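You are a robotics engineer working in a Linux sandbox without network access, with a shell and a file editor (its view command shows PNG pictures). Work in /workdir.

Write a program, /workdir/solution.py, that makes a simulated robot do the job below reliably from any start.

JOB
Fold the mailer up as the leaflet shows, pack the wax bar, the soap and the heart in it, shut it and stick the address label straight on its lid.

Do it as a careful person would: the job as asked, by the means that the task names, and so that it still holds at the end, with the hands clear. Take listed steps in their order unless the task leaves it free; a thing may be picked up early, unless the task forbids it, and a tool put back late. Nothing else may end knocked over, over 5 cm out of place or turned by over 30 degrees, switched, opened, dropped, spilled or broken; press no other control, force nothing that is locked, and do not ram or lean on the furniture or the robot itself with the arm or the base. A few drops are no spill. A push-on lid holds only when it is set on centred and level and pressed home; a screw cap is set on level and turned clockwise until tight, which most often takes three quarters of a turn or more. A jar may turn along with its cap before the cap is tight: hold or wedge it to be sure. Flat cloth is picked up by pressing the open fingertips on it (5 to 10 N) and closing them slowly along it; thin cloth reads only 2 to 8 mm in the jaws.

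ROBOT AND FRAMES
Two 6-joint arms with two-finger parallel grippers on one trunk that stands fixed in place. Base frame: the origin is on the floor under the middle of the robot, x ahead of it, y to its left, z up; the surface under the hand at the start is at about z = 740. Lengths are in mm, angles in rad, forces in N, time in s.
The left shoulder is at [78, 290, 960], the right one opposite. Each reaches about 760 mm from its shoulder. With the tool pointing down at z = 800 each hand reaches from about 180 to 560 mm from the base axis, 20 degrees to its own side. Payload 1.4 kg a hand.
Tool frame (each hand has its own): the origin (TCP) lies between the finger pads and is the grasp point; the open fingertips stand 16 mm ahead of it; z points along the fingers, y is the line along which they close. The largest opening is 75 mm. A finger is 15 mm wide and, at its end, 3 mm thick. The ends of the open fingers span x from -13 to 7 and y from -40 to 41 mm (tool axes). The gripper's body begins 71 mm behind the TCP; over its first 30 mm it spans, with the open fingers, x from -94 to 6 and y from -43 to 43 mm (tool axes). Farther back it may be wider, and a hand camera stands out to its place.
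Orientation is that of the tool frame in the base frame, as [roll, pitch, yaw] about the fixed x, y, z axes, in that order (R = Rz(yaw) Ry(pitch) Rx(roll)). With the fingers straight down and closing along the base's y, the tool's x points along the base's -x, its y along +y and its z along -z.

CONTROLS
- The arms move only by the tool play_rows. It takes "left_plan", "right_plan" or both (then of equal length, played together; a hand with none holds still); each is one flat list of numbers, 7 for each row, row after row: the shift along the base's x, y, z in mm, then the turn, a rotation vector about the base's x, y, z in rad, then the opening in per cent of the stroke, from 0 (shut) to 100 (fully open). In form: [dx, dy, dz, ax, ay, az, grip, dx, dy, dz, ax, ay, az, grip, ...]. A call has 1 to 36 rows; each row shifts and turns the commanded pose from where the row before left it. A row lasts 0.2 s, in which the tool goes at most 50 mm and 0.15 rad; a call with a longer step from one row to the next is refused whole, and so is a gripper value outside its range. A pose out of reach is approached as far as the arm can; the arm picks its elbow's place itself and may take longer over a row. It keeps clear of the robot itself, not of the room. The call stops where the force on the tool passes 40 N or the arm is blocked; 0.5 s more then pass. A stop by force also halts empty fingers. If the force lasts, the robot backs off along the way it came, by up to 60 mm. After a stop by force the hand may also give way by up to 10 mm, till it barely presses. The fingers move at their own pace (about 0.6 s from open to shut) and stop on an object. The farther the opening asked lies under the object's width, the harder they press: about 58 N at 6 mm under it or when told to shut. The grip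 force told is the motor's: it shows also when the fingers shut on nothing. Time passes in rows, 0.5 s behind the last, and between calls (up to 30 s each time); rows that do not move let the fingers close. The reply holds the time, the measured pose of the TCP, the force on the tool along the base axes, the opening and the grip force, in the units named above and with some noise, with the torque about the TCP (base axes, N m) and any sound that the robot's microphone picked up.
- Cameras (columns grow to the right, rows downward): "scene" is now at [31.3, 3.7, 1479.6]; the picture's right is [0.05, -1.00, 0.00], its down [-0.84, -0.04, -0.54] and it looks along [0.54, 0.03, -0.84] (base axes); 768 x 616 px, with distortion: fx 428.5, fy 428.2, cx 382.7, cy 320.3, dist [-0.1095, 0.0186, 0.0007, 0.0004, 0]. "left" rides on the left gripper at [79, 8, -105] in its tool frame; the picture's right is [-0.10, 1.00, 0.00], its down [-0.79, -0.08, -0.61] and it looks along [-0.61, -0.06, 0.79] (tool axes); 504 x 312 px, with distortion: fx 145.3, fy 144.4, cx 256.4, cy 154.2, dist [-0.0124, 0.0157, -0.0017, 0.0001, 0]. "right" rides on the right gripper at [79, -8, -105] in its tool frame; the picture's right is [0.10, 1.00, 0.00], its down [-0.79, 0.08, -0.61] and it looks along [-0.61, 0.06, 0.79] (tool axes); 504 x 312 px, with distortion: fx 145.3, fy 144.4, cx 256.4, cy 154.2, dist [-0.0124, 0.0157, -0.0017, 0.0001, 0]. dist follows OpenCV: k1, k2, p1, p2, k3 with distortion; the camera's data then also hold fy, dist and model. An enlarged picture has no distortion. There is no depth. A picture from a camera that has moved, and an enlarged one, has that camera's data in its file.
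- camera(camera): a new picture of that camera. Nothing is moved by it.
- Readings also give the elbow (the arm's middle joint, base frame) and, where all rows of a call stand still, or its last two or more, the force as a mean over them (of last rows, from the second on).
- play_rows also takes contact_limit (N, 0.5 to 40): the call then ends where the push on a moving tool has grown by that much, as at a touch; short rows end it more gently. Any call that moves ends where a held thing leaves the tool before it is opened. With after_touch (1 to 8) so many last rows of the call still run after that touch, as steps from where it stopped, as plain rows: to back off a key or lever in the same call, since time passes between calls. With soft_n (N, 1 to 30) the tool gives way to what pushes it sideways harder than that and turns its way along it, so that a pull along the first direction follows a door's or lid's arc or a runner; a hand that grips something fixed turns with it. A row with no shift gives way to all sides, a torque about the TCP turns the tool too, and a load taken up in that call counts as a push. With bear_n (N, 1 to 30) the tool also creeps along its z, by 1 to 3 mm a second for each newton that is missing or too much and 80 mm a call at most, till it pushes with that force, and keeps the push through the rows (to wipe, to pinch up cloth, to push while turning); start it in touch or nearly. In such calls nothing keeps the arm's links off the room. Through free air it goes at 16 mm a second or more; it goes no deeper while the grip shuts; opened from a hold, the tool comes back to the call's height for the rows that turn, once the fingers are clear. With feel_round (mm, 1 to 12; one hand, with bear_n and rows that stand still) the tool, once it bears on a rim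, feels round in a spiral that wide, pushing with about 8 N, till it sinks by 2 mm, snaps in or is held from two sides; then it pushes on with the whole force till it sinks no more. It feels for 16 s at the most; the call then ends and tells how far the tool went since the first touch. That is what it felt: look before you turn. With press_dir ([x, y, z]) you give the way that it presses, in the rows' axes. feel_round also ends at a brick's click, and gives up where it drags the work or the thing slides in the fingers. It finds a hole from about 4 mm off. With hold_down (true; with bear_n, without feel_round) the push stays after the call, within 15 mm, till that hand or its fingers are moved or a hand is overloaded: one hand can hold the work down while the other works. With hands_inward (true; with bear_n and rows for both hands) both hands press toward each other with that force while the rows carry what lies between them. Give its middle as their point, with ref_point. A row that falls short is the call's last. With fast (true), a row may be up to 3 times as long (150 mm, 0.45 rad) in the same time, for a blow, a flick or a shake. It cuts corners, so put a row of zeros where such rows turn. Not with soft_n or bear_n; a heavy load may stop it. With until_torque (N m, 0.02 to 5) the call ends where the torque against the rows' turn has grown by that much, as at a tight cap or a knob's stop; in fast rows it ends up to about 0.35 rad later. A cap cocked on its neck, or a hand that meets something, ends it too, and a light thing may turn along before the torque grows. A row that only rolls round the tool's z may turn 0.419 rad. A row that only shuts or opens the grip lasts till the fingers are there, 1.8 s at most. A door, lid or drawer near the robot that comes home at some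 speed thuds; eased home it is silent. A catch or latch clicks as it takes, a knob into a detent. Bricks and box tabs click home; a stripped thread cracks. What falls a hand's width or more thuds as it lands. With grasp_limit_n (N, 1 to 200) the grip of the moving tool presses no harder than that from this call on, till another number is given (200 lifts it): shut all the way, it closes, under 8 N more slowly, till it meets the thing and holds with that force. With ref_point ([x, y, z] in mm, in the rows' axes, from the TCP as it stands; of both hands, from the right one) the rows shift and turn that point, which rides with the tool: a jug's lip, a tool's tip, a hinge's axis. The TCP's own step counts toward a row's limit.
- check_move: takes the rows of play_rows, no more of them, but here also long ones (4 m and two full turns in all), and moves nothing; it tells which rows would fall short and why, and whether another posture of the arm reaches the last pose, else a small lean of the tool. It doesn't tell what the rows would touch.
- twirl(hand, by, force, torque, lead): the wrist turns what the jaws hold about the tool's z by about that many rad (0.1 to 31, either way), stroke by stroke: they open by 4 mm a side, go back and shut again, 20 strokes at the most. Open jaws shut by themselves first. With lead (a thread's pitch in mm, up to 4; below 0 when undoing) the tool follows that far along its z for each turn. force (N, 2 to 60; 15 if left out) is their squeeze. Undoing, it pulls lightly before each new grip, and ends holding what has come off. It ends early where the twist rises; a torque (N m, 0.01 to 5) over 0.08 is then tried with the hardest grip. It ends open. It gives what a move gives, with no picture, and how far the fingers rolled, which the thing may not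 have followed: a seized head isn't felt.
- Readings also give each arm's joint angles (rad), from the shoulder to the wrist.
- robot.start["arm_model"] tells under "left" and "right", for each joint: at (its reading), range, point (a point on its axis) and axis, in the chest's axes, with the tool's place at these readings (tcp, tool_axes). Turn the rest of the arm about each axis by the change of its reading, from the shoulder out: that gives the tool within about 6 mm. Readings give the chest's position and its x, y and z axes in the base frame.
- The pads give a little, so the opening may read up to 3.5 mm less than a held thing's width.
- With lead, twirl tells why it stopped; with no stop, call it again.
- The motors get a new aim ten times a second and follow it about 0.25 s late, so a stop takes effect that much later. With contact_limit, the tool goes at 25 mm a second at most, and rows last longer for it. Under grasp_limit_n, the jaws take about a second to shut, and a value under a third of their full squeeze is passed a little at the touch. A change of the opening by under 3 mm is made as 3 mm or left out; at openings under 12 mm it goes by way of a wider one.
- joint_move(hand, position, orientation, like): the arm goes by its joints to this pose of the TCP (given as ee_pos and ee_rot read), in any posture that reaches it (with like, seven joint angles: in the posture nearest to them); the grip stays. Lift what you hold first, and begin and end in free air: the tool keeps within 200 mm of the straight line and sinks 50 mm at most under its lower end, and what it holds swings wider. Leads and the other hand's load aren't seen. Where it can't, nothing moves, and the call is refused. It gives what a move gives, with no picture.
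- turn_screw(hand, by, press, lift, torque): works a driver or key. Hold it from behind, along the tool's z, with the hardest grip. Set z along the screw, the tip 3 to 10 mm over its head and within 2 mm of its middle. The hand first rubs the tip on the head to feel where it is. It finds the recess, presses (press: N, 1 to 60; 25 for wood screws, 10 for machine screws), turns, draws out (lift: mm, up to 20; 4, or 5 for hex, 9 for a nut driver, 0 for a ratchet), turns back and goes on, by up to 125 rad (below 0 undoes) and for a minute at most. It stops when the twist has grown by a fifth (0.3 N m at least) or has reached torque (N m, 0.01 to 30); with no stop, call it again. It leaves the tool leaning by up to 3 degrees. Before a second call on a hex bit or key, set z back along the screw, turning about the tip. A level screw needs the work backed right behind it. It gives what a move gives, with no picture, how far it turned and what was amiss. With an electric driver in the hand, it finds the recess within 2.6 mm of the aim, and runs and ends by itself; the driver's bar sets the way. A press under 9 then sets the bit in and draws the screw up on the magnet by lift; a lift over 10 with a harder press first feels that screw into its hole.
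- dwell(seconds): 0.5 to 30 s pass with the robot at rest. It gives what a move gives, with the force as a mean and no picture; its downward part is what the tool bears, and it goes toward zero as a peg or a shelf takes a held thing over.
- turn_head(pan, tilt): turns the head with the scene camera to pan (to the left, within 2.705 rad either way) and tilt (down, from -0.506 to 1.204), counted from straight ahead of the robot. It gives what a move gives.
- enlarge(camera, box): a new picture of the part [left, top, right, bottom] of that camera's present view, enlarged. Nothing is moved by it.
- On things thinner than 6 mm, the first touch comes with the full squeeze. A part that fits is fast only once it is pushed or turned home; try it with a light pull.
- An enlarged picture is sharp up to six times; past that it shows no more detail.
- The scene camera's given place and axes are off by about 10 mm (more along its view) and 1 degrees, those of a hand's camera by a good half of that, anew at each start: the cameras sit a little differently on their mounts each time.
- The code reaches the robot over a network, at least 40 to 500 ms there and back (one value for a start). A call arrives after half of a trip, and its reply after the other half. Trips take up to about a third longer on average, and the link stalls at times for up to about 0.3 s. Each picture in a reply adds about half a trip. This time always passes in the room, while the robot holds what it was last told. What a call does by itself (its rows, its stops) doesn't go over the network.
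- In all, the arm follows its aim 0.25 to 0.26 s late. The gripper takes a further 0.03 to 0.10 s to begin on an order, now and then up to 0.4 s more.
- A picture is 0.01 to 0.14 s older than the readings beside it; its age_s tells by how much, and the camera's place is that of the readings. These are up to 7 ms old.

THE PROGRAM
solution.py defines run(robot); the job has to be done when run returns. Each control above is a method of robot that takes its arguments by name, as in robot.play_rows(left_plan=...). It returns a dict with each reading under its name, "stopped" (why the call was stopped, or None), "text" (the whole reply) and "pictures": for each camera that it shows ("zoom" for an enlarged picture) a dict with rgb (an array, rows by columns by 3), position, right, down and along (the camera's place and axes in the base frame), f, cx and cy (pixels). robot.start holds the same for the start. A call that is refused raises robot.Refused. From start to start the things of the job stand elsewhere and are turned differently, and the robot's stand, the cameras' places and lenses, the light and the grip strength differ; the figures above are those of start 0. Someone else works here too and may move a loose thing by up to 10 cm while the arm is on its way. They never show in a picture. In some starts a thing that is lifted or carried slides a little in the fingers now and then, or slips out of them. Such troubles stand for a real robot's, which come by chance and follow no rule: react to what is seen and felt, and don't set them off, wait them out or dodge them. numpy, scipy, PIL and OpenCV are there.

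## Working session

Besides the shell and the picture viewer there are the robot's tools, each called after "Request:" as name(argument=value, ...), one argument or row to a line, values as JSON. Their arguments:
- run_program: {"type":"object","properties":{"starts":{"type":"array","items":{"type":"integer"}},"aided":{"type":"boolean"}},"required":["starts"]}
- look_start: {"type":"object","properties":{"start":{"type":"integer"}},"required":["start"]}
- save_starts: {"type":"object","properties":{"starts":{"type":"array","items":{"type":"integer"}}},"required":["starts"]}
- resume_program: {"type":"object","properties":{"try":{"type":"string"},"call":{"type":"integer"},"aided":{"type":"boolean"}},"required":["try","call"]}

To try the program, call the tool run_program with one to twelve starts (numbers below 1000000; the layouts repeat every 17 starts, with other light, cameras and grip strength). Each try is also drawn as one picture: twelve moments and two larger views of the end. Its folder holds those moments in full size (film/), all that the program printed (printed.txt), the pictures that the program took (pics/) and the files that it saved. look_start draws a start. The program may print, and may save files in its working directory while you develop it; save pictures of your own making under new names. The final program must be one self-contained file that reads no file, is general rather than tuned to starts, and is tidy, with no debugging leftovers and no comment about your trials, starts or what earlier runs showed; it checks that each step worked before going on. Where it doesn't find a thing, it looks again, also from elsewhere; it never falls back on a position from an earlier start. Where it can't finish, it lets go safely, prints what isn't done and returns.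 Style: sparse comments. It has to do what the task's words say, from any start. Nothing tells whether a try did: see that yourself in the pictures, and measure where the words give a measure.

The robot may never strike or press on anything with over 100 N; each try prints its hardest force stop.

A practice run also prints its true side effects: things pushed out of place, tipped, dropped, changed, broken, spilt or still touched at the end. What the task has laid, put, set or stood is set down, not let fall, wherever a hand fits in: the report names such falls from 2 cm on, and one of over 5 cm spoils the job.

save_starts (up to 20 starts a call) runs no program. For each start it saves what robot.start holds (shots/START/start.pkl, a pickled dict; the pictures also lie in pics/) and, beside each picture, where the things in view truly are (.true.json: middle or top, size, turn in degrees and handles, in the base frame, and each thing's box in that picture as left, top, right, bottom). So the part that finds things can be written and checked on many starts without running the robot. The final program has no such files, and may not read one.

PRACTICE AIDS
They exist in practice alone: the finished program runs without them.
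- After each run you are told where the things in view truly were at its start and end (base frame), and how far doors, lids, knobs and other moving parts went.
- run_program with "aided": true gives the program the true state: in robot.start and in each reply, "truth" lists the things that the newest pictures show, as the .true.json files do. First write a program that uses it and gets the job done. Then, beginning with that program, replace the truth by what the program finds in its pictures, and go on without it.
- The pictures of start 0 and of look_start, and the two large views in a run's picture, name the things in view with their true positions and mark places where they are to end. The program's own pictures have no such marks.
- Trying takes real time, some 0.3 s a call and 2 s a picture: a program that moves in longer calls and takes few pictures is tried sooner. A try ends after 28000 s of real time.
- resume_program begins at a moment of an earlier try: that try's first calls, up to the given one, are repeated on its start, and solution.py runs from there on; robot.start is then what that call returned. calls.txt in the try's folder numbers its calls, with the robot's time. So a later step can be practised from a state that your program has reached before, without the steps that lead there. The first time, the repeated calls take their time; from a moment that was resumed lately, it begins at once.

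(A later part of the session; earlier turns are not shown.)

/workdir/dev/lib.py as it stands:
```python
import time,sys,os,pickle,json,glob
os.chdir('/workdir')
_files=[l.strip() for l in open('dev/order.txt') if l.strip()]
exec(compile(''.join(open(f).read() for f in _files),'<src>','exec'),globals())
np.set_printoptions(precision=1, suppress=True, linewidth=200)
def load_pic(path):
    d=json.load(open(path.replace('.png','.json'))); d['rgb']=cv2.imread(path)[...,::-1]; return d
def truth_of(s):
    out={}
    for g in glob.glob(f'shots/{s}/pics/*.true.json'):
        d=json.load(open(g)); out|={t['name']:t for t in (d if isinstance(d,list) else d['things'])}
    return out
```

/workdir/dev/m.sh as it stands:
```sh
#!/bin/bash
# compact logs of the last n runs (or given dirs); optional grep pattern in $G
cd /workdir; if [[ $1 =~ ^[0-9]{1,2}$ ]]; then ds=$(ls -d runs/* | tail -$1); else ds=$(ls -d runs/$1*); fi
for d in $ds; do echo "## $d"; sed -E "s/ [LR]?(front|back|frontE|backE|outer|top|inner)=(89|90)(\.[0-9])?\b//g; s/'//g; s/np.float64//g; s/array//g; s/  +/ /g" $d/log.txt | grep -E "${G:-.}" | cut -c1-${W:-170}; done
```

View /workdir/runs/084_start66/film.png

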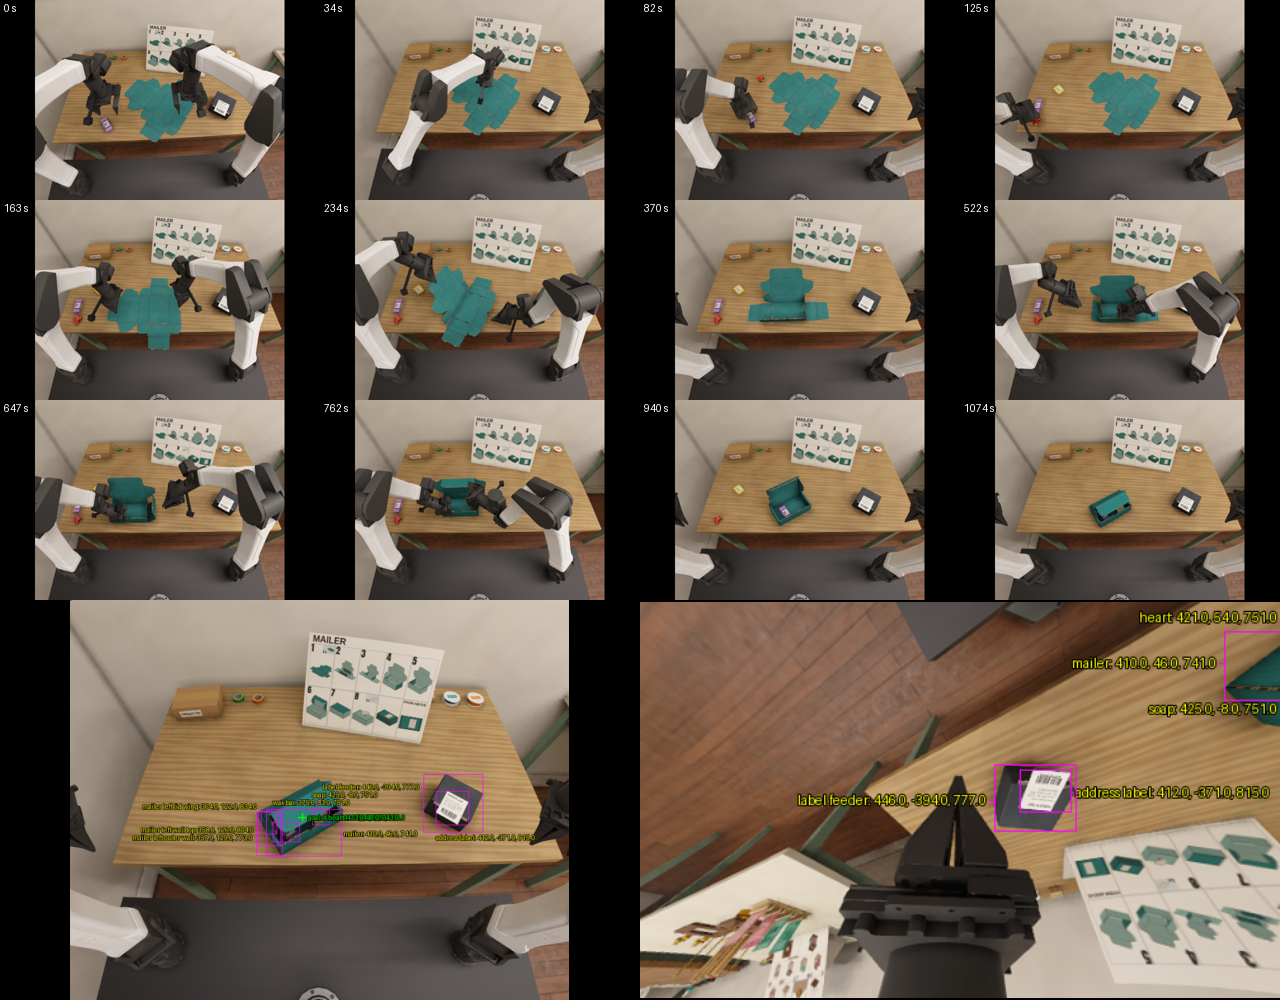

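```bash
cd /workdir && ls runs/084_start66/pics | grep png | tail -22; tail -22 runs/084_start66/calls.txt | cut -c1-120; cat dev/mont.py
```

```text
482_zoom.png
490_zoom.png
491_zoom.png
492_zoom.png
494_zoom.png
501_zoom.png
508_zoom.png
509_zoom.png
511_zoom.png
519_zoom.png
520_zoom.png
521_zoom.png
523_zoom.png
529_zoom.png
536_zoom.png
537_zoom.png
539_zoom.png
550_zoom.png
552_zoom.png
553_zoom.png
554_zoom.png
555_zoom.png
480 1022.3 s play_rows
481 1026.2 s play_rows
482 1029.1 s play_rows
483 1029.2 s enlarge
484 1030.6 s enlarge
485 1035.7 s play_rows
486 1035.8 s enlarge
487 1040.7 s play_rows
488 1043.1 s play_rows
489 1047.4 s play_rows
490 1051.3 s play_rows
491 1052.3 s play_rows
492 1053.4 s play_rows
493 1057.0 s dwell
494 1060.7 s play_rows
495 1064.0 s play_rows
496 1064.2 s enlarge
497 1069.3 s play_rows
498 1069.5 s enlarge
499 1071.1 s enlarge
500 1072.3 s enlarge
501 1073.6 s enlarge
import sys
from PIL import Image
# usage: mont.py out cols width files...
out,cols,w=sys.argv[1],int(sys.argv[2]),int(sys.argv[3]); fs=sys.argv[4:]
from PIL import ImageDraw
ims=[]
for f in fs:
    im=Image.open(f).convert('RGB'); im=im.resize((w,int(im.height*w/im.width)),Image.LANCZOS)
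    ImageDraw.Draw(im).text((3,3),f.split('/')[-1],fill=(255,255,0)); ims.append(im)
h=max(i.height for i in ims); rows=-(-len(ims)//cols)
W=Image.new('RGB',(w*cols,h*rows))
for j,im in enumerate(ims): W.paste(im,(w*(j%cols),h*(j//cols)))
W.save('/workdir/pics/'+out+'.png')
```

```bash
cd /workdir && p=runs/084_start66/pics; python3 dev/mont.py a 2 640 $p/537_zoom.png $p/539_zoom.png $p/550_zoom.png $p/552_zoom.png; echo
```

```text
(no output)
```

View /workdir/pics/a.png

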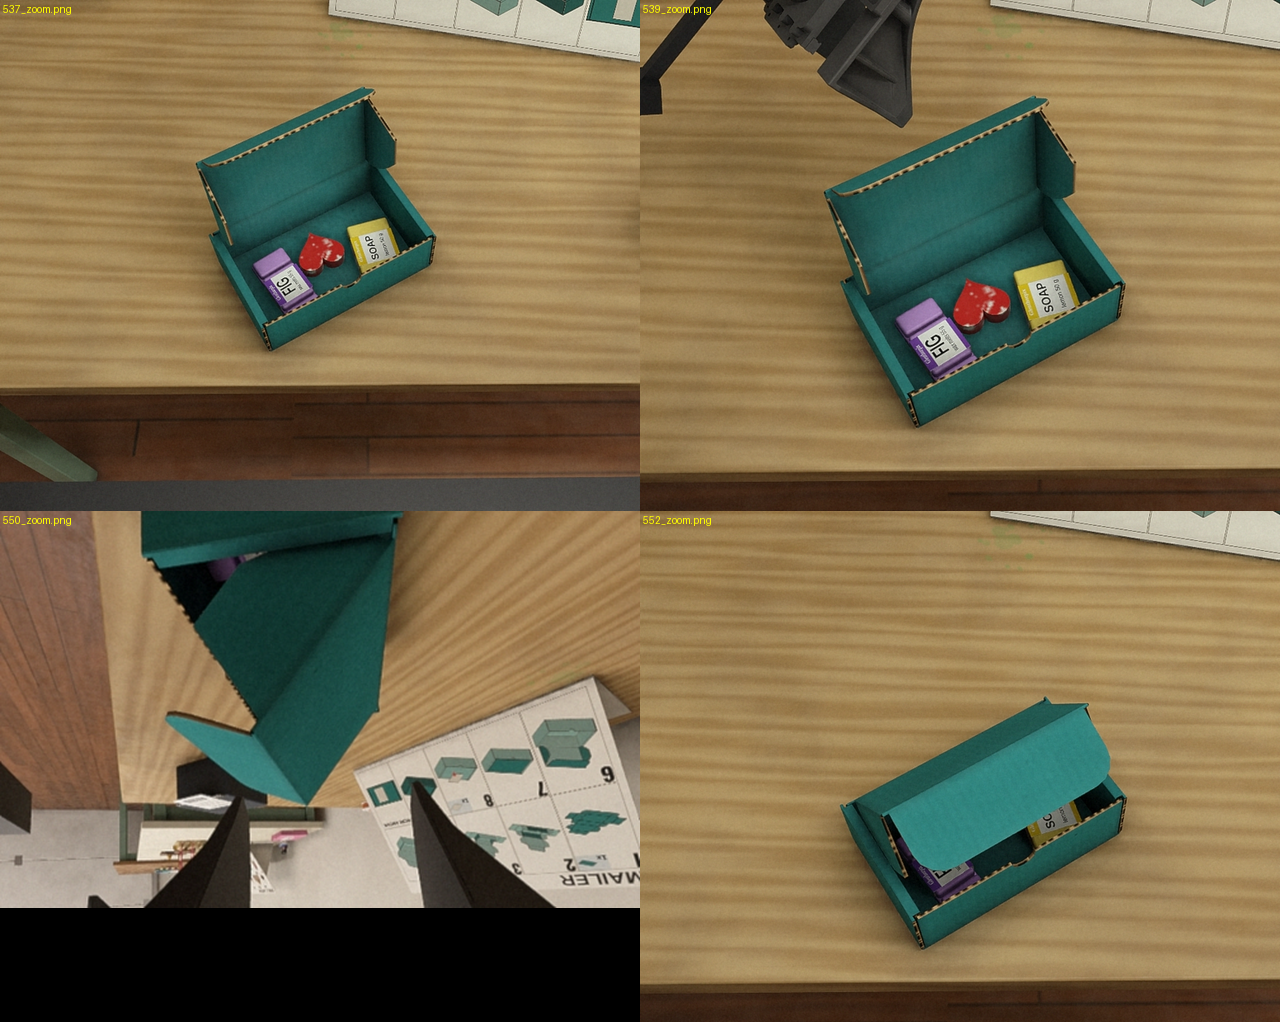

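```bash
cd /workdir && for d in runs/084_* runs/083_*; do echo "## $d $(W=200 dev/m.sh $(basename $d) | grep -cE ' table L')"; W=200 dev/m.sh $(basename $d) | grep -E ' (table|edge|rolled) L' | head -3 | sed -E 's/^[0-9]+ //; s/ g0.0//' | tr '\n' ' '; echo; done; cat src/bench.py
```

```text
## runs/084_start56 1
table L[-34.3 301.3 0.3] e[-4.3 -1.6 -1.4] f[-0. 0.1 -1. ] edge L[-33.7 297.2 1.9] e[-3.7 1.3 0.2] f[ 0.1 -3.1 -0.7] rolled L[-30.6 278.3 23.4] e[-0.6 3.9 -2.3] f[-0.1 -2.4 0.6] 
## runs/084_start57 12
table L[-32.8 301. 0.9] e[-2.8 -1.8 -0.8] f[-0.1 0.2 -1.6] edge L[-31.4 292.8 2.4] e[-1.4 -3.1 0.7] f[ 0.1 -2. -1.5] rolled L[-30.7 267.5 28.4] e[-0.7 -3.8 2.4] f[-0.1 0.4 0.6] 
## runs/084_start61 1
table L[-31. 301.8 0.7] e[-1. -1.1 -1. ] f[-0. 0.1 -1.2] edge L[-30.5 297.4 1.6] e[-0.5 1.6 -0.1] f[ 0.1 -3. -0.5] rolled L[-28.5 278.5 24.9] e[ 1.5 4.1 -0.7] f[ 0.2 -3.2 -0.6] 
## runs/084_start63 1
table L[-31.2 300.8 0.2] e[-1.2 -2. -1.5] f[ 0.1 0.3 -1.4] edge L[-29.8 296.9 1.5] e[ 0.2 1. -0.2] f[ 0.2 -3.2 -1. ] rolled L[-27.1 277.9 23.7] e[ 2.9 3.5 -1.8] f[-0.1 -2.4 0.2] 
## runs/084_start64 1
table L[-30.8 302. -1.2] e[-0.8 -0.9 -2.9] f[ 0.1 -0.3 -0.5] edge L[-30.3 294.6 -0.1] e[-0.3 -1.3 -1.8] f[ 0.2 -2.8 -0.4] rolled L[-28.2 275.8 21.8] e[ 1.8 2.7 -2.8] f[ 0. -1.8 0.4] 
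## runs/084_start65 1
table L[-30.5 300.9 0.9] e[-0.5 -1.9 -0.7] f[-0.1 0.2 -1.6] edge L[-30.3 296.3 1.8] e[-0.3 0.4 0.2] f[-0. -2.8 -0.8] rolled L[-28.9 276.5 24. ] e[ 1.1 2.1 -1.7] f[ 0.1 -2. 0.4] 
## runs/084_start66 1
table L[-30. 302.1 2.9] e[ 0. -0.7 1.3] f[ 0.2 0.3 -3. ] edge L[-29.7 297. 3.3] e[0.3 1.1 1.6] f[ 0.2 -3. -1.9] rolled L[-27.3 278. 24.5] e[ 2.7 3.6 -2.1] f[-0.1 -2.3 -0. ] 
## runs/084_start67 1
table L[-31.5 300.5 0.9] e[-1.5 -2.4 -0.8] f[ 0.1 0.1 -1.8] edge L[-31.8 295.5 1.8] e[-1.8 -0.4 0.1] f[-0. -3. -0.9] rolled L[-29.1 276.3 23.3] e[ 0.9 2.3 -2.4] f[-0.5 -1.7 0.9] 
## runs/084_start68 1
table L[-32.1 301.5 1.9] e[-2.1 -1.4 0.2] f[ 0.1 0.2 -2.4] g0.6 edge L[-31.5 297.3 2.3] e[-1.5 1.4 0.6] f[ 0.3 -3.1 -1.3] g0.4 rolled L[-29.8 279.7 24.9] e[ 0.2 5.3 -1.1] f[ 0.3 -3.2 -0.4] g0.6 
## runs/084_start69 1
table L[-32.2 301.8 0.4] e[-2.2 -1.1 -1.3] f[-0. -0. -1.3] edge L[-30.9 295.7 1.8] e[-0.9 -0.2 0.2] f[ 0.2 -2.7 -1.1] rolled L[-30. 279.3 21.6] e[ 0. 5.1 -4.1] f[ 0.5 -2.9 0.2] 
## runs/084_start70 2
table L[-30.5 302.5 2.1] e[-0.5 -0.4 0.4] f[ 0.1 0.2 -2.3] edge L[-30.7 297.4 2.4] e[-0.7 1.6 0.7] f[ 0.2 -3.1 -1.4] rolled L[-30.4 270.7 28. ] e[-0.4 -3.7 2. ] f[-0.1 0.5 0.4] 
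## runs/084_start71 1
table L[-31.8 301.1 -0.1] e[-1.8 -1.8 -1.8] f[ 0.1 -0.1 -1.3] edge L[-31.5 297. 1.1] e[-1.5 1.2 -0.6] f[ 0. -3.4 -0.4] rolled L[-29.3 275.1 22.7] e[ 0.7 0.7 -2.5] f[-0.2 -1. 1.1] 
## runs/083_start22 1
table L[-30.5 300.6 0. ] e[-0.5 -2.2 -1.7] f[-0.1 0.1 -1.2] edge L[-30.8 296.9 0.4] e[-0.8 1. -1.3] f[ 0. -3.4 -0. ] rolled L[-28.6 277.7 22.1] e[ 1.4 3.3 -3.5] f[-0.3 -2. 0.8] 
## runs/083_start23 2
table L[-30.9 303.1 1.5] e[-0.9 0.2 -0.2] f[ 0.1 -0.1 -1.9] edge L[-31. 295.9 2.4] e[-1. 0. 0.7] f[ 0.3 -2.7 -1.5] rolled L[-29.1 271.7 28.8] e[ 0.9 -2.8 3.2] f[-0.1 -0.4 -0. ] 
## runs/083_start26 1
table L[-31.5 301.8 0. ] e[-1.5 -1.1 -1.7] f[ 0.2 -0. -1.5] edge L[-30.7 295.2 1.7] e[-0.7 -0.7 0. ] f[ 0.4 -2.7 -1.3] rolled L[-26.7 277.7 22.6] e[ 3.3 3.3 -3. ] f[-0.4 -2.1 0.5] 
## runs/083_start51 1
table L[-31. 302.3 2.6] e[-1. -0.6 0.9] f[ 0.2 0.3 -2.6] edge L[-30.7 298.6 3.6] e[-0.7 2.7 1.9] f[-0. -3.1 -1.5] rolled L[-27.5 278. 24.7] e[ 2.5 3.6 -0.9] f[-0.3 -2.8 0.1] 
## runs/083_start56 1
table L[-32.5 303.1 -0.5] e[-2.5 0.2 -2.2] f[ 0.1 -0.4 -0.5] edge L[-31.7 296.5 0.8] e[-1.7 0.6 -0.9] f[ 0. -3. -0.1] rolled L[-29.5 279.1 22.4] e[ 0.5 4.7 -3.2] f[ 0.3 -2.8 0. ] 
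## runs/083_start57 1
table L[-31.2 302.6 1.5] e[-1.2 -0.3 -0.1] f[ 0.3 0.1 -2.1] edge L[-30.9 292.2 2.4] e[-0.9 -3.7 0.7] f[ 0.4 -1.8 -1.9] rolled L[-31.5 289.2 17.5] e[-1.5 14.8 -8.1] f[ 0.6 -6.7 -0.4] 


def backed(t, back, up=0.0):
    return shifted(t @ pose((0, 0, -back)), up * Z)


def about(crease, angle):
    return crease @ pose((0, 0, 0), turn(Y, -angle)) @ inv(crease)


def lies_at(mailer, place, within):
    return np.linalg.norm(mailer.place[:3, 3] - place[:3, 3]) < within and abs(wrap(yaw_of(mailer.place) - yaw_of(place))) < within / 2


def curve(x, table):
    values = np.array(list(table.values()), float)
    return np.apply_along_axis(lambda column: np.interp(x, list(table), column), 0, values)


class Bench:
    """The mailer as last seen, and the hands' ways told in its coordinates. With side -1, left and right are swapped."""

    def __init__(self, rig, mailer, edge, left_edge):
        self.rig, self.mailer, self.edge, self.left_edge, self.tries = rig, mailer, edge, left_edge, 0
        self.turn_to(R)

    def turn_to(self, hand):
        self.worker, self.holder, self.side = hand, OTHER[hand], -SIDE[hand]

    def way(self, p, lean, force=(0, 0, 0), gap=0.0, off=(0, 0, 0)):
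        s, place = self.side, self.mailer.place
        t = hand_pose(vec(s, 1, 1) * p, s * lean[0], lean[1], 90 + s * (lean[2] - 90))
        return Way(place @ t @ pose(-vec(1, s, 1) * off), gap, place[:3, :3] @ (vec(s, 1, 1) * force))

    def name(self, part):
        return part if part in PANELS else self.worker + " " + part

    def on(self, part, p, angles=None):
        """The point p of the flat blank, and the part's inward normal, with the creases at these angles."""
        flip = vec(self.side, 1, 1)
        t = Mailer(np.eye(4), self.mailer.angle | {self.name(n): a for n, a in (angles or {}).items()}).poses()[self.name(part)]
        return flip * apply(t, flip * p), flip * t[:3, 2]

    def push(self, part, angles, p, lean, force=0.0, **more):
        """The fingertips at the point p of a part as it stands at these angles, pushing it on."""
        point, normal = self.on(part, p, angles)
        return self.way(point, lean, force * normal, **more)

    def fold(self, hand, ways, hold=4.0):
        """Pushes along the ways, adding force across the tool where the fingertips are pushed aside, and holds the last."""
        rig, extra = self.rig, np.zeros(3)
        for way in ways:
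            rig.move({hand: Way(way.t, way.gap, way.force + extra)}, 6)
            miss, axis = way.t[:3, 3] - rig.tip(hand), way.t[:3, 2]
            extra = 0.75 * extra + 0.06 * (miss - axis * (miss @ axis))
            extra *= min(1.0, 2.5 / np.linalg.norm(extra))
            if DEEP: rig.close_up(rig.tip(hand), 80); show(rig, 'fold ' + angles(rig.robot)[0], self.mailer.place, [hand])
        if hold:
            rig.ask("dwell", seconds=hold)

    def standing(self):
        """Points on what stands up of the mailer."""
        dots = self.mailer.dots()[::2]
        return np.concatenate([dots[dots[:, 2] > TABLE + 8], [self.mailer.place[:3, 3]]])

    def bring(self, hand, way, load=0):
        """Takes the hand, with a load of that radius, through free air to the way, round the mailer, the other arm and what stands about."""
        rig, arm = self.rig, self.rig.arm[hand]
        other = Shape(rig.arm[OTHER[hand]], rig.at(OTHER[hand]), rig.width(OTHER[hand]))
        dots, gap = self.standing(), max(way.gap, rig.way[hand].gap, rig.width(hand))

        def room(q):
            shape = Shape(arm, arm.tip(q), gap)
            balls = shape.balls()
            low = balls[:, 2] - balls[:, 3] - TABLE
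            stands = np.minimum(np.maximum(balls[:, 1] - balls[:, 3] + 260, low - 80), self.edge + 500 - balls[:, 0] - balls[:, 3])
            near = min(shape.distance(dots).min(), np.linalg.norm(dots - shape.t[:3, 3], axis=1).min() - load)
            return vec(near, shape.apart(other) - 10, shape.off_trunk(), low.min() - 15, stands.min())

        start, end = (np.clip(arm.joints(t)[0], Q_MIN + 0.02, Q_MAX - 0.02) for t in (rig.way[hand].t, way.t))
        near = [np.minimum(room(q), 22) - 2 for q in (start, end)]
        dice, best = np.random.RandomState(0), (-1e9, None)
        for i in range(80):
            bend = dice.randn(2, 6) * 0.35 + dice.randn(6) * 0.5 + (0, -0.9, -0.6, 0.9, 0, 0)
            vias = start + (end - start) * np.sort(dice.rand(2, 1), 0) + bend * min(i * 0.03, 0.6)
            path = [start, *np.clip(vias, Q_MIN + (0.1, 0.1, 0.5, 0.1, 0.3, 0.1), Q_MAX - (0.1, 0.1, 0.1, 0.15, 0.3, 0.1)), end] if i else [start, end]
            worst = 0.0
            for q in (a + (b - a) * s for a, b in zip(path, path[1:]) for s in np.linspace(1, 0, int(np.abs(b - a).max() * 10) + 2)[:-1]):
                wanted = np.minimum(np.minimum(*[n + 25 * np.abs(q - e).max() for n, e in zip(near, (start, end))]), 20)
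                worst = min(worst, (room(q) - wanted).min())
                if worst <= best[0]:
                    break
            best = max(best, (worst, path), key=lambda b: b[0])
            if worst == 0:
                break
        if i: log('go', hand, i, best[0])
        return rig.travel({hand: [Way(arm.tip(q), way.gap) for q in best[1][1:-1]] + [way]}, holding=load > 0)

    def go(self, hand, way):
        self.bring(hand, way)
        expect(not self.rig.reply["stopped"] and np.linalg.norm(self.rig.tip(hand) - way.t[:3, 3]) < 25, "an arm was held up on its way")

    def parked(self, hand):
        return np.linalg.norm(self.rig.tip(hand) - PARK[hand][:3, 3]) < 40

    def unmoved(self):
        """Tells whether the mailer still lies where it did."""
        before = self.mailer
        self.look()
        if not lies_at(self.mailer, before.place, 12):
            return False
        self.mailer = before
        return True

    def approach(self, hand, way):
        self.go(hand, way)
        expect(not self.parked(OTHER[hand]) or self.unmoved(), "the mailer has been moved")

    def press(self, hand, p, lean, force, gap=0.0):
        """Holds the mailer down at p with the shut fingers."""
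        down = self.way(p, lean, gap=gap)
        self.approach(hand, Way(backed(down.t, 20, 60), gap))
        self.rig.move({hand: backed(down.t, 6, 10)})
        self.rig.move({hand: [down, Way(force=-force * Z)]}, 8)

    def leave(self, hand, back=20, up=60, gap=None):
        rig = self.rig
        here = rig.at(hand)
        rig.way[hand] = Way(here, rig.way[hand].gap, rig.force(hand))
        rig.move({hand: [here, Way(gap=gap), backed(here, 12), backed(here, back), backed(here, back, up)]}, 25)

    def park(self, *hands):
        for hand in (hands or HANDS) * 3:
            if not self.parked(hand):
                self.bring(hand, Way(PARK[hand], 0))
                self.rig.catch_up(hand)

    def look(self, *creases, radius=260):
        """Finds the mailer's place and the angles of the given creases, each within its range, anew."""
        rig = self.rig
        view = rig.close_up(apply(self.mailer.place, (0, 30, 60)), radius)
        hidden = arm_mask(view, shapes_now(rig))

        groups = [[self.name(n) for n in c[0].split("+")] for c in creases]

        def fit(mailer):
            mailer = fit_mailer([(view, hidden)], mailer, [], (14, 8))[0]
            for i, (_, *angles) in enumerate(creases):
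                mailer = scan_crease(view, hidden, mailer, groups[i], angles, sum(groups[i + 1:], []))
            return fit_mailer([(view, hidden)], mailer, sum(groups, []))

        best = fit(self.mailer)
        if best[1] < 0.7:
            best = max(best, fit(search_mailer(view, hidden, self.mailer)), key=lambda b: b[1])
        log('look', best[1], brief(best[0]), *angles(rig.robot)); keep(overlay(view, best[0], hidden))
        if best[1] > 0.25:
            self.mailer = best[0]
        else:
            expect(radius < 400, "the mailer is not to be made out")
            self.look(*creases, radius=420)
        return self.mailer.angle

    def carry(self, hand, place, tilt=np.eye(4)):
        """Slides the mailer, held in the hand, to another place and tilts it there. Gives the hand's pose without the tilt."""
        rig, start = self.rig, self.mailer.place
        held = inv(start) @ rig.way[hand].t
        rig.move({hand: [blend(start, place, s) @ held for s in np.linspace(0, 1, 5)] + [place @ tilt @ held]}, 12)
        self.mailer = Mailer(place, self.mailer.angle)
        return place @ held
```

```bash
cd /workdir && cat src/rig.py src/kin.py src/calib.py; cat dev/d13.py; cat dev/dry.py
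```

```text
# Hand poses are those of the fingertips' end, 16 mm ahead of the TCP.
TIP = pose((0, 0, 16.0))
DEG = math.pi / 180
PARK = {h: pose((240, 450 * SIDE[h], 960), turn(Z, 35 * SIDE[h]) @ DOWN) for h in HANDS}


class Failed(Exception):
    pass


def expect(good, otherwise):
    if not good:
        raise Failed(otherwise)


def frame(z, y):
    z = unit(z)
    y = unit(y - z * np.dot(y, z))
    return np.column_stack([np.cross(y, z), y, z])


def blend(a, b, s):
    return pose(a[:3, 3] * (1 - s) + b[:3, 3] * s, rot(rotvec(b[:3, :3] @ a[:3, :3].T) * s) @ a[:3, :3])


def shifted(t, d):
    return pose(t[:3, 3] + d, t[:3, :3])


class Arm:
    """One arm's true kinematics: joint offsets, sag, the base's and the camera's mounting."""

    SPREAD = vec(1, 2, 2, 5, 2, 1.5, 25, 6, 10, 1, 1, 1, 5, 5, 5, 0.7, 0.7, 0.7, 0.1, 0.1, 0.3, 0.5)
    EXPECTED = np.concatenate([np.zeros(18), (0.03, -0.05, 0.5, 1.0)])

    def __init__(self, hand):
        self.hand = hand
        self.x = self.EXPECTED.copy()
        self.mount = None
        self.shots = []
        self.tip_ray = None

    def load(self, q):
        t, p, a = chain(self.hand, q)
        masses = ((1.2, (p[1] + p[2]) / 2), (1.0, (p[2] + p[3]) / 2), (0.45, p[4]), (0.4, p[5]), (0.7, apply(t, (-40, 0, -90))))
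        m, c = vec(*[m for m, _ in masses]), vec(*[c for _, c in masses])
        return vec(*[9.81e-3 * np.cross(m[j - 1:] @ (c[j - 1:] - p[j]), -Z) @ a[j] for j in range(1, 5)])

    def base(self, x):
        foot = pose((60, 300 * SIDE[self.hand], 919))
        return foot @ nudge(np.concatenate([x[6:9], x[9:12] * DEG])) @ inv(foot)

    def slack(self, x, load):
        return (x[:6] + np.concatenate([[0], x[18:22] * load, [0]])) * DEG

    def tip(self, q, x=None, load=None):
        x = self.x if x is None else x
        return self.base(x) @ chain(self.hand, q + self.slack(x, self.load(q) if load is None else load))[0] @ TIP

    def lens(self, x=None):
        x = self.x if x is None else x
        return self.mount @ nudge(np.concatenate([x[12:15], x[15:18] * DEG]))

    def joints(self, t):
        """Joint readings that put the fingertips at t, and the room left to the joints' limits."""
        q, room = solve_arm(self.hand, inv(self.base(self.x)) @ t @ inv(TIP))
        q = q - self.slack(self.x, self.load(q))
        return q, min(room + 0.1 if room > -0.1 and q[2] > 0.25 else room, (q - Q_MIN).min(), (Q_MAX - q).min())

    def lever(self, q):
        """Joint torques in N m for each newton that the fingertips exert."""
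        t, p, a = chain(self.hand, q)
        return np.cross(a, (t @ TIP)[:3, 3] - p) / 1000

    def fit(self):
        def error(x):
            lens, out = self.lens(x), [0.5 * (x - self.EXPECTED) / self.SPREAD]
            for q, load, seen, _ in self.shots:
                t, s = self.tip(q, x, load), seen @ inv(lens)
                out += [t[:3, 3] - s[:3, 3], cv2.Rodrigues(t[:3, :3] @ s[:3, :3].T)[0].ravel() * 3 / DEG]
            if self.tip_ray is not None:
                v = apply(inv(lens), (5.5, 0, 0))
                out.append((v[:2] - self.tip_ray * v[2]) * (3, 1))
            return np.concatenate(out)

        fit = optimize.least_squares(error, self.x, loss="soft_l1", x_scale=self.SPREAD, max_nfev=12)
        self.x = fit.x
        return np.linalg.norm(fit.fun[22:22 + 6 * len(self.shots)].reshape(-1, 6), axis=1)


class Way:
    """A point on a hand's path: the fingertips' pose, the gap of the jaws and the force to exert."""

    def __init__(self, t=None, gap=None, force=(0, 0, 0)):
        self.t, self.gap, self.force = t, gap, np.asarray(force, float)

    def after(self, last):
        return Way(last.t if self.t is None else self.t, last.gap if self.gap is None else self.gap, self.force)


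class Rig:
    """Moves both hands to true poses and takes pictures whose cameras are placed truly."""

    GAIN = vec(80, 80, 80, 10, 10, 10)
    FLEX = vec(0, 0.03, 0.03, 0.7, 0.9, 0.9) * DEG
    STICTION = vec(0.2, 0.3, 0.3, 0.22, 0.2, 0.2) * DEG

    def __init__(self, robot):
        self.robot = robot
        self.reply = robot.start
        self.arm = {h: Arm(h) for h in HANDS}
        self.way, self.sent, self.aim, self.lead = {}, {}, {}, {}
        self.scene_fix = np.eye(4)
        self.scene = None
        self.clicked = False
        for h in HANDS:
            self.rest(h, self.width(h))
            self.arm[h].mount = inv(self.reading(h) @ TIP) @ View(robot.start["pictures"][h]).given

    def rest(self, hand, gap):
        self.way[hand], self.sent[hand] = Way(self.at(hand), gap), self.reading(hand)
        self.aim[hand], self.lead[hand] = self.joints(hand), np.zeros(6)

    def reading(self, hand):
        return pose(self.reply[hand + "_ee_pos"], Rotation.from_euler("xyz", self.reply[hand + "_ee_rot"]).as_matrix())

    def joints(self, hand):
        return solve_arm(hand, self.reading(hand))[0]

    def at(self, hand):
        q = self.joints(hand)
        return self.arm[hand].tip(q - self.FLEX * self.GAIN * (self.aim.get(hand, q) - q))

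    def tip(self, hand):
        return self.at(hand)[:3, 3]

    def width(self, hand):
        return self.reply[hand + "_grip_width"]

    def force(self, hand):
        """What the fingertips exert, from how far the joints trail their aim."""
        q = self.joints(hand)
        return np.linalg.lstsq(self.arm[hand].lever(q) / self.GAIN[:, None], self.aim[hand] - q, rcond=None)[0]

    def legs(self, paths):
        paths = {h: p if isinstance(p, list) else [p] for h, p in paths.items() if p is not None}
        here = {h: self.way[h] for h in paths}
        for i in range(max(map(len, paths.values()))):
            ways = {h: p[min(i, len(p) - 1)] for h, p in paths.items()}
            there = {h: (w if isinstance(w, Way) else Way(w)).after(here[h]) for h, w in ways.items()}
            yield here, there
            here = there

    def move(self, paths, step=30.0, **options):
        """Goes straight from point to point of each hand's path, by step mm a row. Tells whether it got to the end."""
        rows = []
        for here, there in self.legs(paths):
            n = max(max(np.linalg.norm(b.t[:3, 3] - here[h].t[:3, 3]) / step, np.linalg.norm(b.force - here[h].force) / 3,
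                        np.linalg.norm(rotvec(b.t[:3, :3] @ here[h].t[:3, :3].T)) / min(0.13, 0.03 + 0.007 * step))
                    for h, b in there.items())
            n = max(1, math.ceil(n - 1e-6))
            for s in np.arange(1, n + 1) / n:
                rows.append({h: Way(blend(here[h].t, b.t, s), here[h].gap * (1 - s) + b.gap * s, here[h].force * (1 - s) + b.force * s)
                             for h, b in there.items()})
        return self.play(rows, **options)

    def travel(self, paths, **options):
        """Goes through free air from point to point by the joints, so that every pose on the way can be reached."""
        rows = []
        for here, there in self.legs(paths):
            ends = {h: [np.clip(self.arm[h].joints(w[h].t)[0], Q_MIN + 0.02, Q_MAX - 0.02) for w in (here, there)] for h in here}
            n = math.ceil(max(np.abs((b - a) / (0.09, 0.1, 0.1, 0.12, 0.12, 0.13)).max() for a, b in ends.values()) + 1e-6)
            for s in np.arange(1, n + 1) / n:
                rows.append({h: Way(self.arm[h].tip(a + (b - a) * s), there[h].gap) for h, (a, b) in ends.items()})
        return self.play(rows, **options)

    def play(self, rows, holding=False, **options):
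        """Plays the rows. Card that yields in the jaws is told as a loss too: that ends the rows only when holding."""
        hands, steps = list(rows[0]), []
        sent, aim, lead = dict(self.sent), dict(self.aim), dict(self.lead)
        for number, row in enumerate(rows):
            last, d = dict(sent), {}
            for h, way in row.items():
                q = self.arm[h].joints(way.t)[0]; low_room(self, h, way.t)
                q = q + self.arm[h].lever(q) @ way.force * (1 / self.GAIN + self.FLEX)
                q = np.clip(q, Q_MIN + 0.015, Q_MAX - 0.015)
                aim[h], lead[h] = q, np.clip(lead[h] + 2 * (q - aim[h]), -self.STICTION, self.STICTION)
                sent[h] = chain(h, q + lead[h])[0]
                d[h] = np.concatenate([sent[h][:3, 3] - last[h][:3, 3], rotvec(sent[h][:3, :3] @ last[h][:3, :3].T)])
            n = math.ceil(max(max(np.linalg.norm(v[:3]) / 49, np.linalg.norm(v[3:]) / 0.147, 1e-3) for v in d.values()))
            steps += [(number, {h: (d[h] / n, row[h], blend(last[h], sent[h], (k + 1) / n), aim[h], lead[h]) for h in hands}) for k in range(n)]
        for i in range(0, len(steps), 36):
            numbers, part = zip(*steps[i:i + 36])
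            plans = {h + "_plan": [float(v) for s in part for v in (*s[h][0], np.clip(s[h][1].gap / 0.75, 0, 100))] for h in hands}
            self.ask("play_rows", **plans, **options)
            for h in hands:
                _, self.way[h], self.sent[h], self.aim[h], self.lead[h] = part[-1][h]
            stopped = self.reply["stopped"] or ""
            if stopped or "out of reach" in self.reply["text"]:
                # A stop also takes the push from the hand that has no rows.
                pushing = {h: w for h, w in self.way.items() if stopped and h not in hands and w.force.any()}
                for h in HANDS if stopped else hands:
                    self.rest(h, self.way[h].gap)
                if pushing:
                    self.move(pushing)
                at = re.search(r"in row (\d+)", stopped)
                if holding or not at or "left the tool" not in stopped:
                    return False
                return self.play(rows[numbers[min(int(at[1]), len(numbers)) - 1] + 1:] or rows[-1:], len(rows) == 1, **options)
        return True

    def settle(self, hand, target, within=1.0, axes=np.eye(3), tries=3):
        """Shifts the aim until the fingertips are at the target along the given axes."""
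        for _ in range(tries):
            miss = (target - self.tip(hand)) @ axes.T @ axes
            if np.linalg.norm(miss) < within:
                break
            way = self.way[hand]
            self.move({hand: Way(shifted(way.t, 0.8 * miss), force=way.force)})

    def catch_up(self, hand):
        """Rows are relative: where a hand in free air is far from its aim, sends it there by its joints."""
        aim = self.sent[hand]
        if np.linalg.norm(self.reading(hand)[:3, 3] - aim[:3, 3]) > 11:
            log('CATCH UP', hand, self.reading(hand)[:3, 3] - aim[:3, 3])
            self.ask("joint_move", hand=hand, position=aim[:3, 3].tolist(), orientation=Rotation.from_matrix(aim[:3, :3]).as_euler("xyz").tolist())

    def ask(self, control, **arguments):
        reply = getattr(self.robot, control)(**arguments)
        self.clicked |= "click" in reply["text"]
        if "left_ee_pos" in reply:
            self.reply = reply
        return reply

    def grip(self, hand, gap, **options):
        self.move({hand: Way(gap=gap, force=self.way[hand].force)}, **options)

    def scene_view(self):
        self.scene = View(self.ask("camera", camera="scene")["pictures"]["scene"])
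        self.scene.pose = self.scene.given @ self.scene_fix
        return self.scene

    def close_up(self, point, radius):
        s = self.scene
        uv = s.project(point)
        half = radius * s.f[0] / np.linalg.norm(point - s.pose[:3, 3]) * vec(1, s.h / s.w)
        box = np.clip(np.concatenate([uv - half, uv + half]), 0, (s.w, s.h, s.w, s.h))
        view = View(self.ask("enlarge", camera="scene", box=[int(v) for v in box])["pictures"]["zoom"])
        view.pose = s.pose
        return view

    def hand_view(self, hand, box=None):
        if box is None:
            view = View(self.ask("camera", camera=hand)["pictures"][hand])
        else:
            view = View(self.ask("enlarge", camera=hand, box=box)["pictures"]["zoom"])
        view.pose = self.at(hand) @ self.arm[hand].lens()
        return view

    def look_at(self, point):
        d = point - vec(30, 0, 1480)
        pan, tilt = math.atan2(d[1], d[0]), math.atan2(-d[2], math.hypot(d[0], d[1]))
        self.ask("turn_head", pan=pan, tilt=min(tilt, 1.2))
        return self.scene_view()
import itertools
import math
import re

import cv2
import numpy as np
from scipy import ndimage, optimize, spatial
from scipy.spatial.transform import Rotation

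L, R = "left", "right"
HANDS = (L, R)
SIDE = {L: 1.0, R: -1.0}
OTHER = {L: R, R: L}
X, Y, Z = np.eye(3)
DOWN = np.diag([-1.0, 1.0, -1.0])


def vec(*a):
    return np.array(a, float)


def unit(v):
    return np.asarray(v, float) / np.linalg.norm(v)


def rot(v):
    return cv2.Rodrigues(np.asarray(v, float))[0]


def rotvec(m):
    return Rotation.from_matrix(m).as_rotvec()


def turn(axis, deg):
    return rot(np.asarray(axis, float) * math.radians(deg))


def pose(p, r=None):
    t = np.eye(4)
    t[:3, 3] = p
    if r is not None:
        t[:3, :3] = r
    return t


def inv(t):
    return pose(-t[:3, :3].T @ t[:3, 3], t[:3, :3].T)


def apply(t, p):
    return np.asarray(p, float) @ t[:3, :3].T + t[:3, 3]


def nudge(v):
    return pose(v[:3], rot(v[3:6]))


def wrap(deg):
    return (deg + 180.0) % 360.0 - 180.0


Q_REF = vec(0, 0, math.pi / 2, math.pi / 2, math.pi / 2, 0)
Q_MIN = vec(-2.583, -1.535, 0.035, -1.535, 0.035, -2.059)
Q_MAX = vec(3.019, 2.059, 3.054, 1.535, 3.106, 2.059)


def chain(hand, q):
    """Tool pose, joint points and joint axes for the six joint angles."""
    s = SIDE[hand]
    y = 300.0 * s
    points = vec((60, y, 919), (80, y, 960), (80, y, 1224), (325, y, 1284), (325, y, 1210), (325, y, 1174.7))
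    axes = vec(-s * Z, Y, Y, Y, s * X, s * Z)
    t = np.eye(4)
    for j in range(6):
        r = rot(axes[j] * (q[j] - Q_REF[j]))
        step = pose(points[j] - r @ points[j], r)
        points[j], axes[j] = apply(t, points[j]), t[:3, :3] @ axes[j]
        t = t @ step
    return t @ pose((281, y, 1043.7), DOWN), points, axes


def solve_arm(hand, t):
    """Joint angles for a tool pose, and the least distance to a joint limit (below 0: out of reach)."""
    s = SIDE[hand]
    w = apply(t, (-44, 0, -166.3)) - vec(60, 300 * s, 960)
    az = math.atan2(w[1], w[0])
    r = rot(-az * Z) @ t[:3, :3]
    side = math.asin(np.clip(r[1, 2], -1, 1))
    pitch = math.atan2(-r[0, 2], -r[2, 2])
    m = (rot(pitch * Y) @ rot(side * X)).T @ r @ DOWN
    roll = math.atan2(m[1, 0], m[0, 0])
    u = math.hypot(w[0], w[1]) - 20 + 74 * math.sin(pitch)
    v = w[2] + 74 * math.cos(pitch)
    a, b, d = 264.0, math.hypot(245, 60), math.hypot(u, v)
    c = (a * a + b * b - d * d) / (2 * a * b)
    inner = math.acos(np.clip(c, -1, 1))
    q2 = math.atan2(u, v) - math.asin(np.clip(b * math.sin(inner) / d, -1, 1))
    q3 = math.pi / 2 + math.pi / 2 + math.atan2(60, 245) - inner
    q4 = math.pi / 2 + pitch - q2 - (q3 - math.pi / 2)
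    q = vec(-s * az, q2, q3, q4, math.pi / 2 + s * side, s * roll)
    room = min((q - Q_MIN).min(), (Q_MAX - q).min(), (a + b - d) / 100)
    return q, room


def fingertip_ray(view):
    """Direction to the end of the shut fingers in an enlarged picture of their own camera."""
    grey = view.rgb.astype(np.float32)
    dark = (np.abs(view.tint) < 0.12 * grey.mean(2) + 5) & (grey.max(2) < 110) & ~view.wood
    labels, _ = ndimage.label(ndimage.binary_opening(dark, np.ones((7, 7))))
    rows = np.bincount(labels[-3][labels[-3] > 0], minlength=2)
    ys, xs = np.nonzero(labels == rows.argmax())
    if not rows.any() or ys.min() < 5:
        return None
    top = ys < ys.min() + 25
    if not 15 < np.ptp(xs[top]) < 60:
        return None
    return (vec(xs[top].mean(), ys.min()) - view.c) / view.f


def survey_poses(hand, middle):
    s, out = SIDE[hand], []
    for dx, dy, z, lean_x, lean_y, spin in ((-20, 40, 190, 0, 25, 0), (-90, 110, 130, 40, 0, 30), (-110, 40, 120, 10, 10, -70),
                                            (40, 110, 120, 30, 15, -110), (90, 0, 120, -20, 35, -40), (-20, -90, 120, 15, 20, 10),
                                            (-100, -30, 110, 0, 0, 50), (0, 90, 110, 25, 30, 60), (10, 20, 100, 0, 25, -10)):
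        r = turn(X, -lean_x * s) @ turn(Y, -lean_y) @ turn(Z, spin * s) @ DOWN
        out.append(pose(middle + vec(dx, dy * s, z), r))
    return out


def calibrate_arm(rig, hand, blank):
    """Fits the arm's true kinematics to what its camera sees of the flat blank. Tells whether they fit."""
    arm, errors = rig.arm[hand], None
    arm.shots = []
    middle = apply(blank, (0, 50, 0))
    middle[:2] = np.clip(middle[:2], (390, -60), (470, 60))
    for t in survey_poses(hand, middle):
        if arm.joints(t)[1] < 0.03:
            continue
        rig.travel({hand: Way(t, 0)})
        view, q = rig.hand_view(hand), rig.joints(hand)
        if not arm.shots:
            view.pose = blank @ inv(find_flat_blank([view], OUTLINE)[0]) @ view.pose
        found = locate_camera(view, blank, OUTLINE, (25, 18, 12, 8, 5, 3, 2)[2 * (len(arm.shots) > 2):])
        if found is None or len(found[0]) < 70 or found[3] > 0.22:
            continue
        arm.shots.append((q, arm.load(q), view.pose, len(found[0])))
        if arm.tip_ray is None:
            arm.tip_ray = fingertip_ray(rig.hand_view(hand, [216, 120, 300, 172]))
        errors = arm.fit()
        rig.way[hand] = Way(arm.tip(rig.aim[hand]), 0)
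    rig.travel({hand: [shifted(rig.way[hand].t, (0, 0, 80)), PARK[hand]]})
    log('calibrated', hand, errors, arm.tip_ray is not None)
    return len(arm.shots) > 3 and np.median(errors) < 5
exec(open('/workdir/dev/dry.py').read())
def log(*a):
    if a[0]=='go' and a[3]<0: print(a,end=' ')
def S(*a,**k): pass
Q=LS=keep=V=S
DEEP=False
Dry.catch_up=lambda s,h: None; Dry.reply={"stopped":None}
DryBench.look=lambda s,*a,**k: s.mailer.angle
only=sys.argv[1] if len(sys.argv)>1 else '.'
def T(name,place,A,hand,*fs):
    if not re.search(only,name): return
    b=bench(place,dict(A),edge=240,quiet=2 if len(sys.argv)<3 else True); b.turn_to(hand)
    for i,f in enumerate(fs):
        b.rig.worst={}; b.rig.ang={}; f(b); print(name,i,':',summary(b))
A={'front':78,'back':85,'left back ear':-26,'right back ear':-26}
T('back',level(390,-10,0),{'back':10,'lid':10},R,lambda b:raise_back(b,156))
T('front',level(390,-10,0),A|{'front':0},R,lambda b:raise_front(b))
T('earsR',level(432,54,-24),A,R,lambda b:hold_at(b,level(400,45,-90),-58),fold_ears,lambda b:(b.park(R),release(b)))
A|={'right back ear':92,'right front ear':96,'back':74}
T('earsL',level(400,45,-90),A,L,lambda b:hold_at(b,level(385,0,-90),-58),fold_ears,lambda b:(b.park(L),release(b)))
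A|={'left back ear':92,'left front ear':96,'back':71}
def half(b): b.mailer=b.mailer.bent({b.name('outer'):50,b.name('top'):49,b.name('inner'):4,'back':85})
def done(b): b.mailer=b.mailer.bent({b.name('outer'):89,b.name('top'):90,b.name('inner'):90,'back':89})
T('wallL',level(385,0,-90),A,L,lambda b:hold_at(b,level(400,0,-90),-20),stand_back,lambda b:(raise_side(b),half(b),b.park(L)),lambda b:(roll_side(b),done(b),b.park(L),release(b)),seat_side)
A|={'left outer':90,'left top':90,'left inner':90,'back':88,'front':88}
T('wallR',level(400,0,-90),A,R,lambda b:hold_at(b,level(400,150,-90),-20),lambda b:(raise_side(b),half(b),b.park(R),move_to(b,level(400,60,-90))),lambda b:(roll_side(b),done(b),b.park(R),release(b)),seat_side)
A|={'right outer':90,'right top':90,'right inner':90}
T('tuck',level(400,60,-90),A,R,lambda b:hold_at(b,level(435,95,-90),-45,10,-46),fold_tuck,lambda b:b.park(R))
A|={'tuck':48,'lid':2}
T('wingR',level(435,95,-90),A,R,lambda b:hold_at(b,level(390,50,-90),-45,10,-46),fold_wing,lambda b:(b.park(R),release(b)))
A|={'right wing':90}
T('wingL',level(390,50,-90),A,L,lambda b:hold_at(b,level(380,-45,-90),-45,10,-46),fold_wing,lambda b:(b.park(L),b.carry(R,PACKING),release(b)))
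A|={'left wing':88,'lid':0}
def pick(b,name,place,grip,width,lean,tilt):
    low=grasp_pose(place@grip,lean,tilt); b.rig.way[L]=Way(shifted(low,38*Z),width); return low
T('pack',PACKING,A,L,*[lambda b,n=n,x=x:pack_good(b,n,x,{n:level(470,462,20)}) for n,x in (('wax bar',-35),('soap',33),('heart',-3))],lambda b:make_room(b,-3,47),lambda b:draw_in(b,61),lambda b:draw_in(b,-62),shut_lid)
exec(open('/workdir/dev/lib.py').read())
def log(*a): print(*a)
def show(*a): pass
def checkpoint(*a): pass
def S(b,tag,*a,**k): print('--',tag)
P=Q=S
REST={'front':79,'back':78,'front ear':98,'back ear':98,'wing':90,'tuck':80,'lid':0,'outer':51,'top':26,'inner':29}
class FakeRobot:
    def __getattr__(s,k): return lambda **kw: {'text':'','stopped':None}
class Dry(Rig):
    quiet=True
    def __init__(s):
        s.robot=FakeRobot(); s.arm={h:Arm(h) for h in HANDS}; s.way={h:Way(PARK[h],0) for h in HANDS}; s.ang={}; s.clicked=False; s.rel=None; s.worst={}
    def at(s,h): return s.way[h].t
    def width(s,h): return max(s.way[h].gap,2.5)
    def force(s,h): return s.way[h].force
    def ask(s,*a,**k): pass
    def settle(s,*a,**k): pass
    def check(s,ways,ang,moving):
        m=s.b.mailer.bent(ang); poses=m.poses(); out={}
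        sh={h:Shape(s.arm[h],w.t,w.gap) for h,w in ways.items()}; cmd={}
        for h,w in ways.items():
            q,_=s.arm[h].joints(w.t); cmd[h]=Shape(s.arm[h],s.arm[h].tip(q+s.arm[h].lever(q)@w.force/s.GAIN),w.gap) if w.force.any() else sh[h]
        for h,w in ways.items():
            k=h[0].upper()
            if not s.carrying:
              for n in PANELS:
                d=apply(poses[n],PANELS[n].dots); r=np.min([np.linalg.norm(d-apply(w.t,(0,j*w.gap/2,0)),axis=1) for j in (1,-1)],0); ok=(r>14)&(r<330)
                if ok.any(): out[k+':'+n]=(sh[h].distance(d[ok])-1.35-np.minimum(8,0.1*r[ok]-1)).min()
            if h in moving:
                bl=sh[h].balls()[:-7]
                out[k+' room']=min(sh[h].room,cmd[h].room+.08)*100-12; out[k+' table']=sh[h].off_table()-8; out[k+' trunk']=cmd[h].off_trunk()-12
                out[k+' feeder']=(np.maximum(bl[:,1]+270,bl[:,2]-820)-bl[:,3]).min()-8; out[k+' leaflet']=(680+0.2*(bl[:,2]-740)-bl[:,0]-bl[:,3]).min()-10
        out['apart']=min(sh[L].apart(sh[R]),cmd[L].apart(cmd[R]))-15
        return out
    carrying=False
    def move(s,paths,step=30,joint=False,**kw):
        paths={h:p if isinstance(p,list) else [p] for h,p in paths.items() if p is not None}
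        for i,(here,there) in enumerate(s.legs(paths)):
            a0=s.ang; a1=dict(a0)
            for p in paths.values(): a1|=getattr(p[min(i,len(p)-1)],'angles',{})
            worst={}
            for u in ((.25,.5,.75,1) if joint else (.5,1)):
                ways=dict(s.way)
                for h,w in there.items():
                    t=blend(here[h].t,w.t,u)
                    if joint: qa,qb=(s.arm[h].joints(x.t)[0] for x in (here[h],w)); t=s.arm[h].tip(qa+(qb-qa)*u)
                    ways[h]=Way(t,w.gap,w.force)
                for k,v in s.check(ways,{n:a0.get(n,s.b.mailer.angle[n])*(1-u)+a*u for n,a in a1.items()},there).items(): worst[k]=min(worst.get(k,99),v)
            s.ang=a1; s.way|=there
            bad=sorted((v,k) for k,v in worst.items() if v<0)
            for v,k in bad: s.worst[k]=min(s.worst.get(k,0),v)
            if s.quiet!=2 and (bad or not s.quiet):
                print(' '.join(f"{h[0].upper()}{np.round(apply(inv(s.b.mailer.place),w.t[:3,3])).astype(int)} q{np.round(np.degrees(s.arm[h].joints(w.t)[0])).astype(int)}" for h,w in there.items()),'J' if joint else '',', '.join(f'{k} {v:.0f}' for v,k in bad[:5]))
        return True
    def travel(s,paths,**kw): return s.move(paths,joint=True)
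class DryBench(Bench):
    def push(s,part,angles,*a,**k):
        w=super().push(part,angles,*a,**k); w.angles={s.name(n):v for n,v in angles.items()}; return w
    def fold(s,hand,ways,hold=0): s.rig.move({hand:ways}); return 0
    def look(s,*cr,**k):
        s.mailer=s.mailer.bent({s.name(n):REST[n.replace('left ','').replace('right ','')] for c in cr for n in c[0].split('+')}); s.rig.ang={}; return s.mailer.angle
    def carry(s,*a,**k):
        s.rig.carrying=True; r=super().carry(*a,**k); s.rig.carrying=False; return r
def bench(place,angles,edge=200,quiet=True):
    r=Dry(); r.quiet=quiet; r.b=DryBench(r,Mailer(place,angles),edge,600); return r.b

def summary(b,drop='^$'): return ', '.join(f'{k} {v:.0f}' for k,v in sorted(b.rig.worst.items(),key=lambda kv:kv[1]) if not re.search(drop,k))
```

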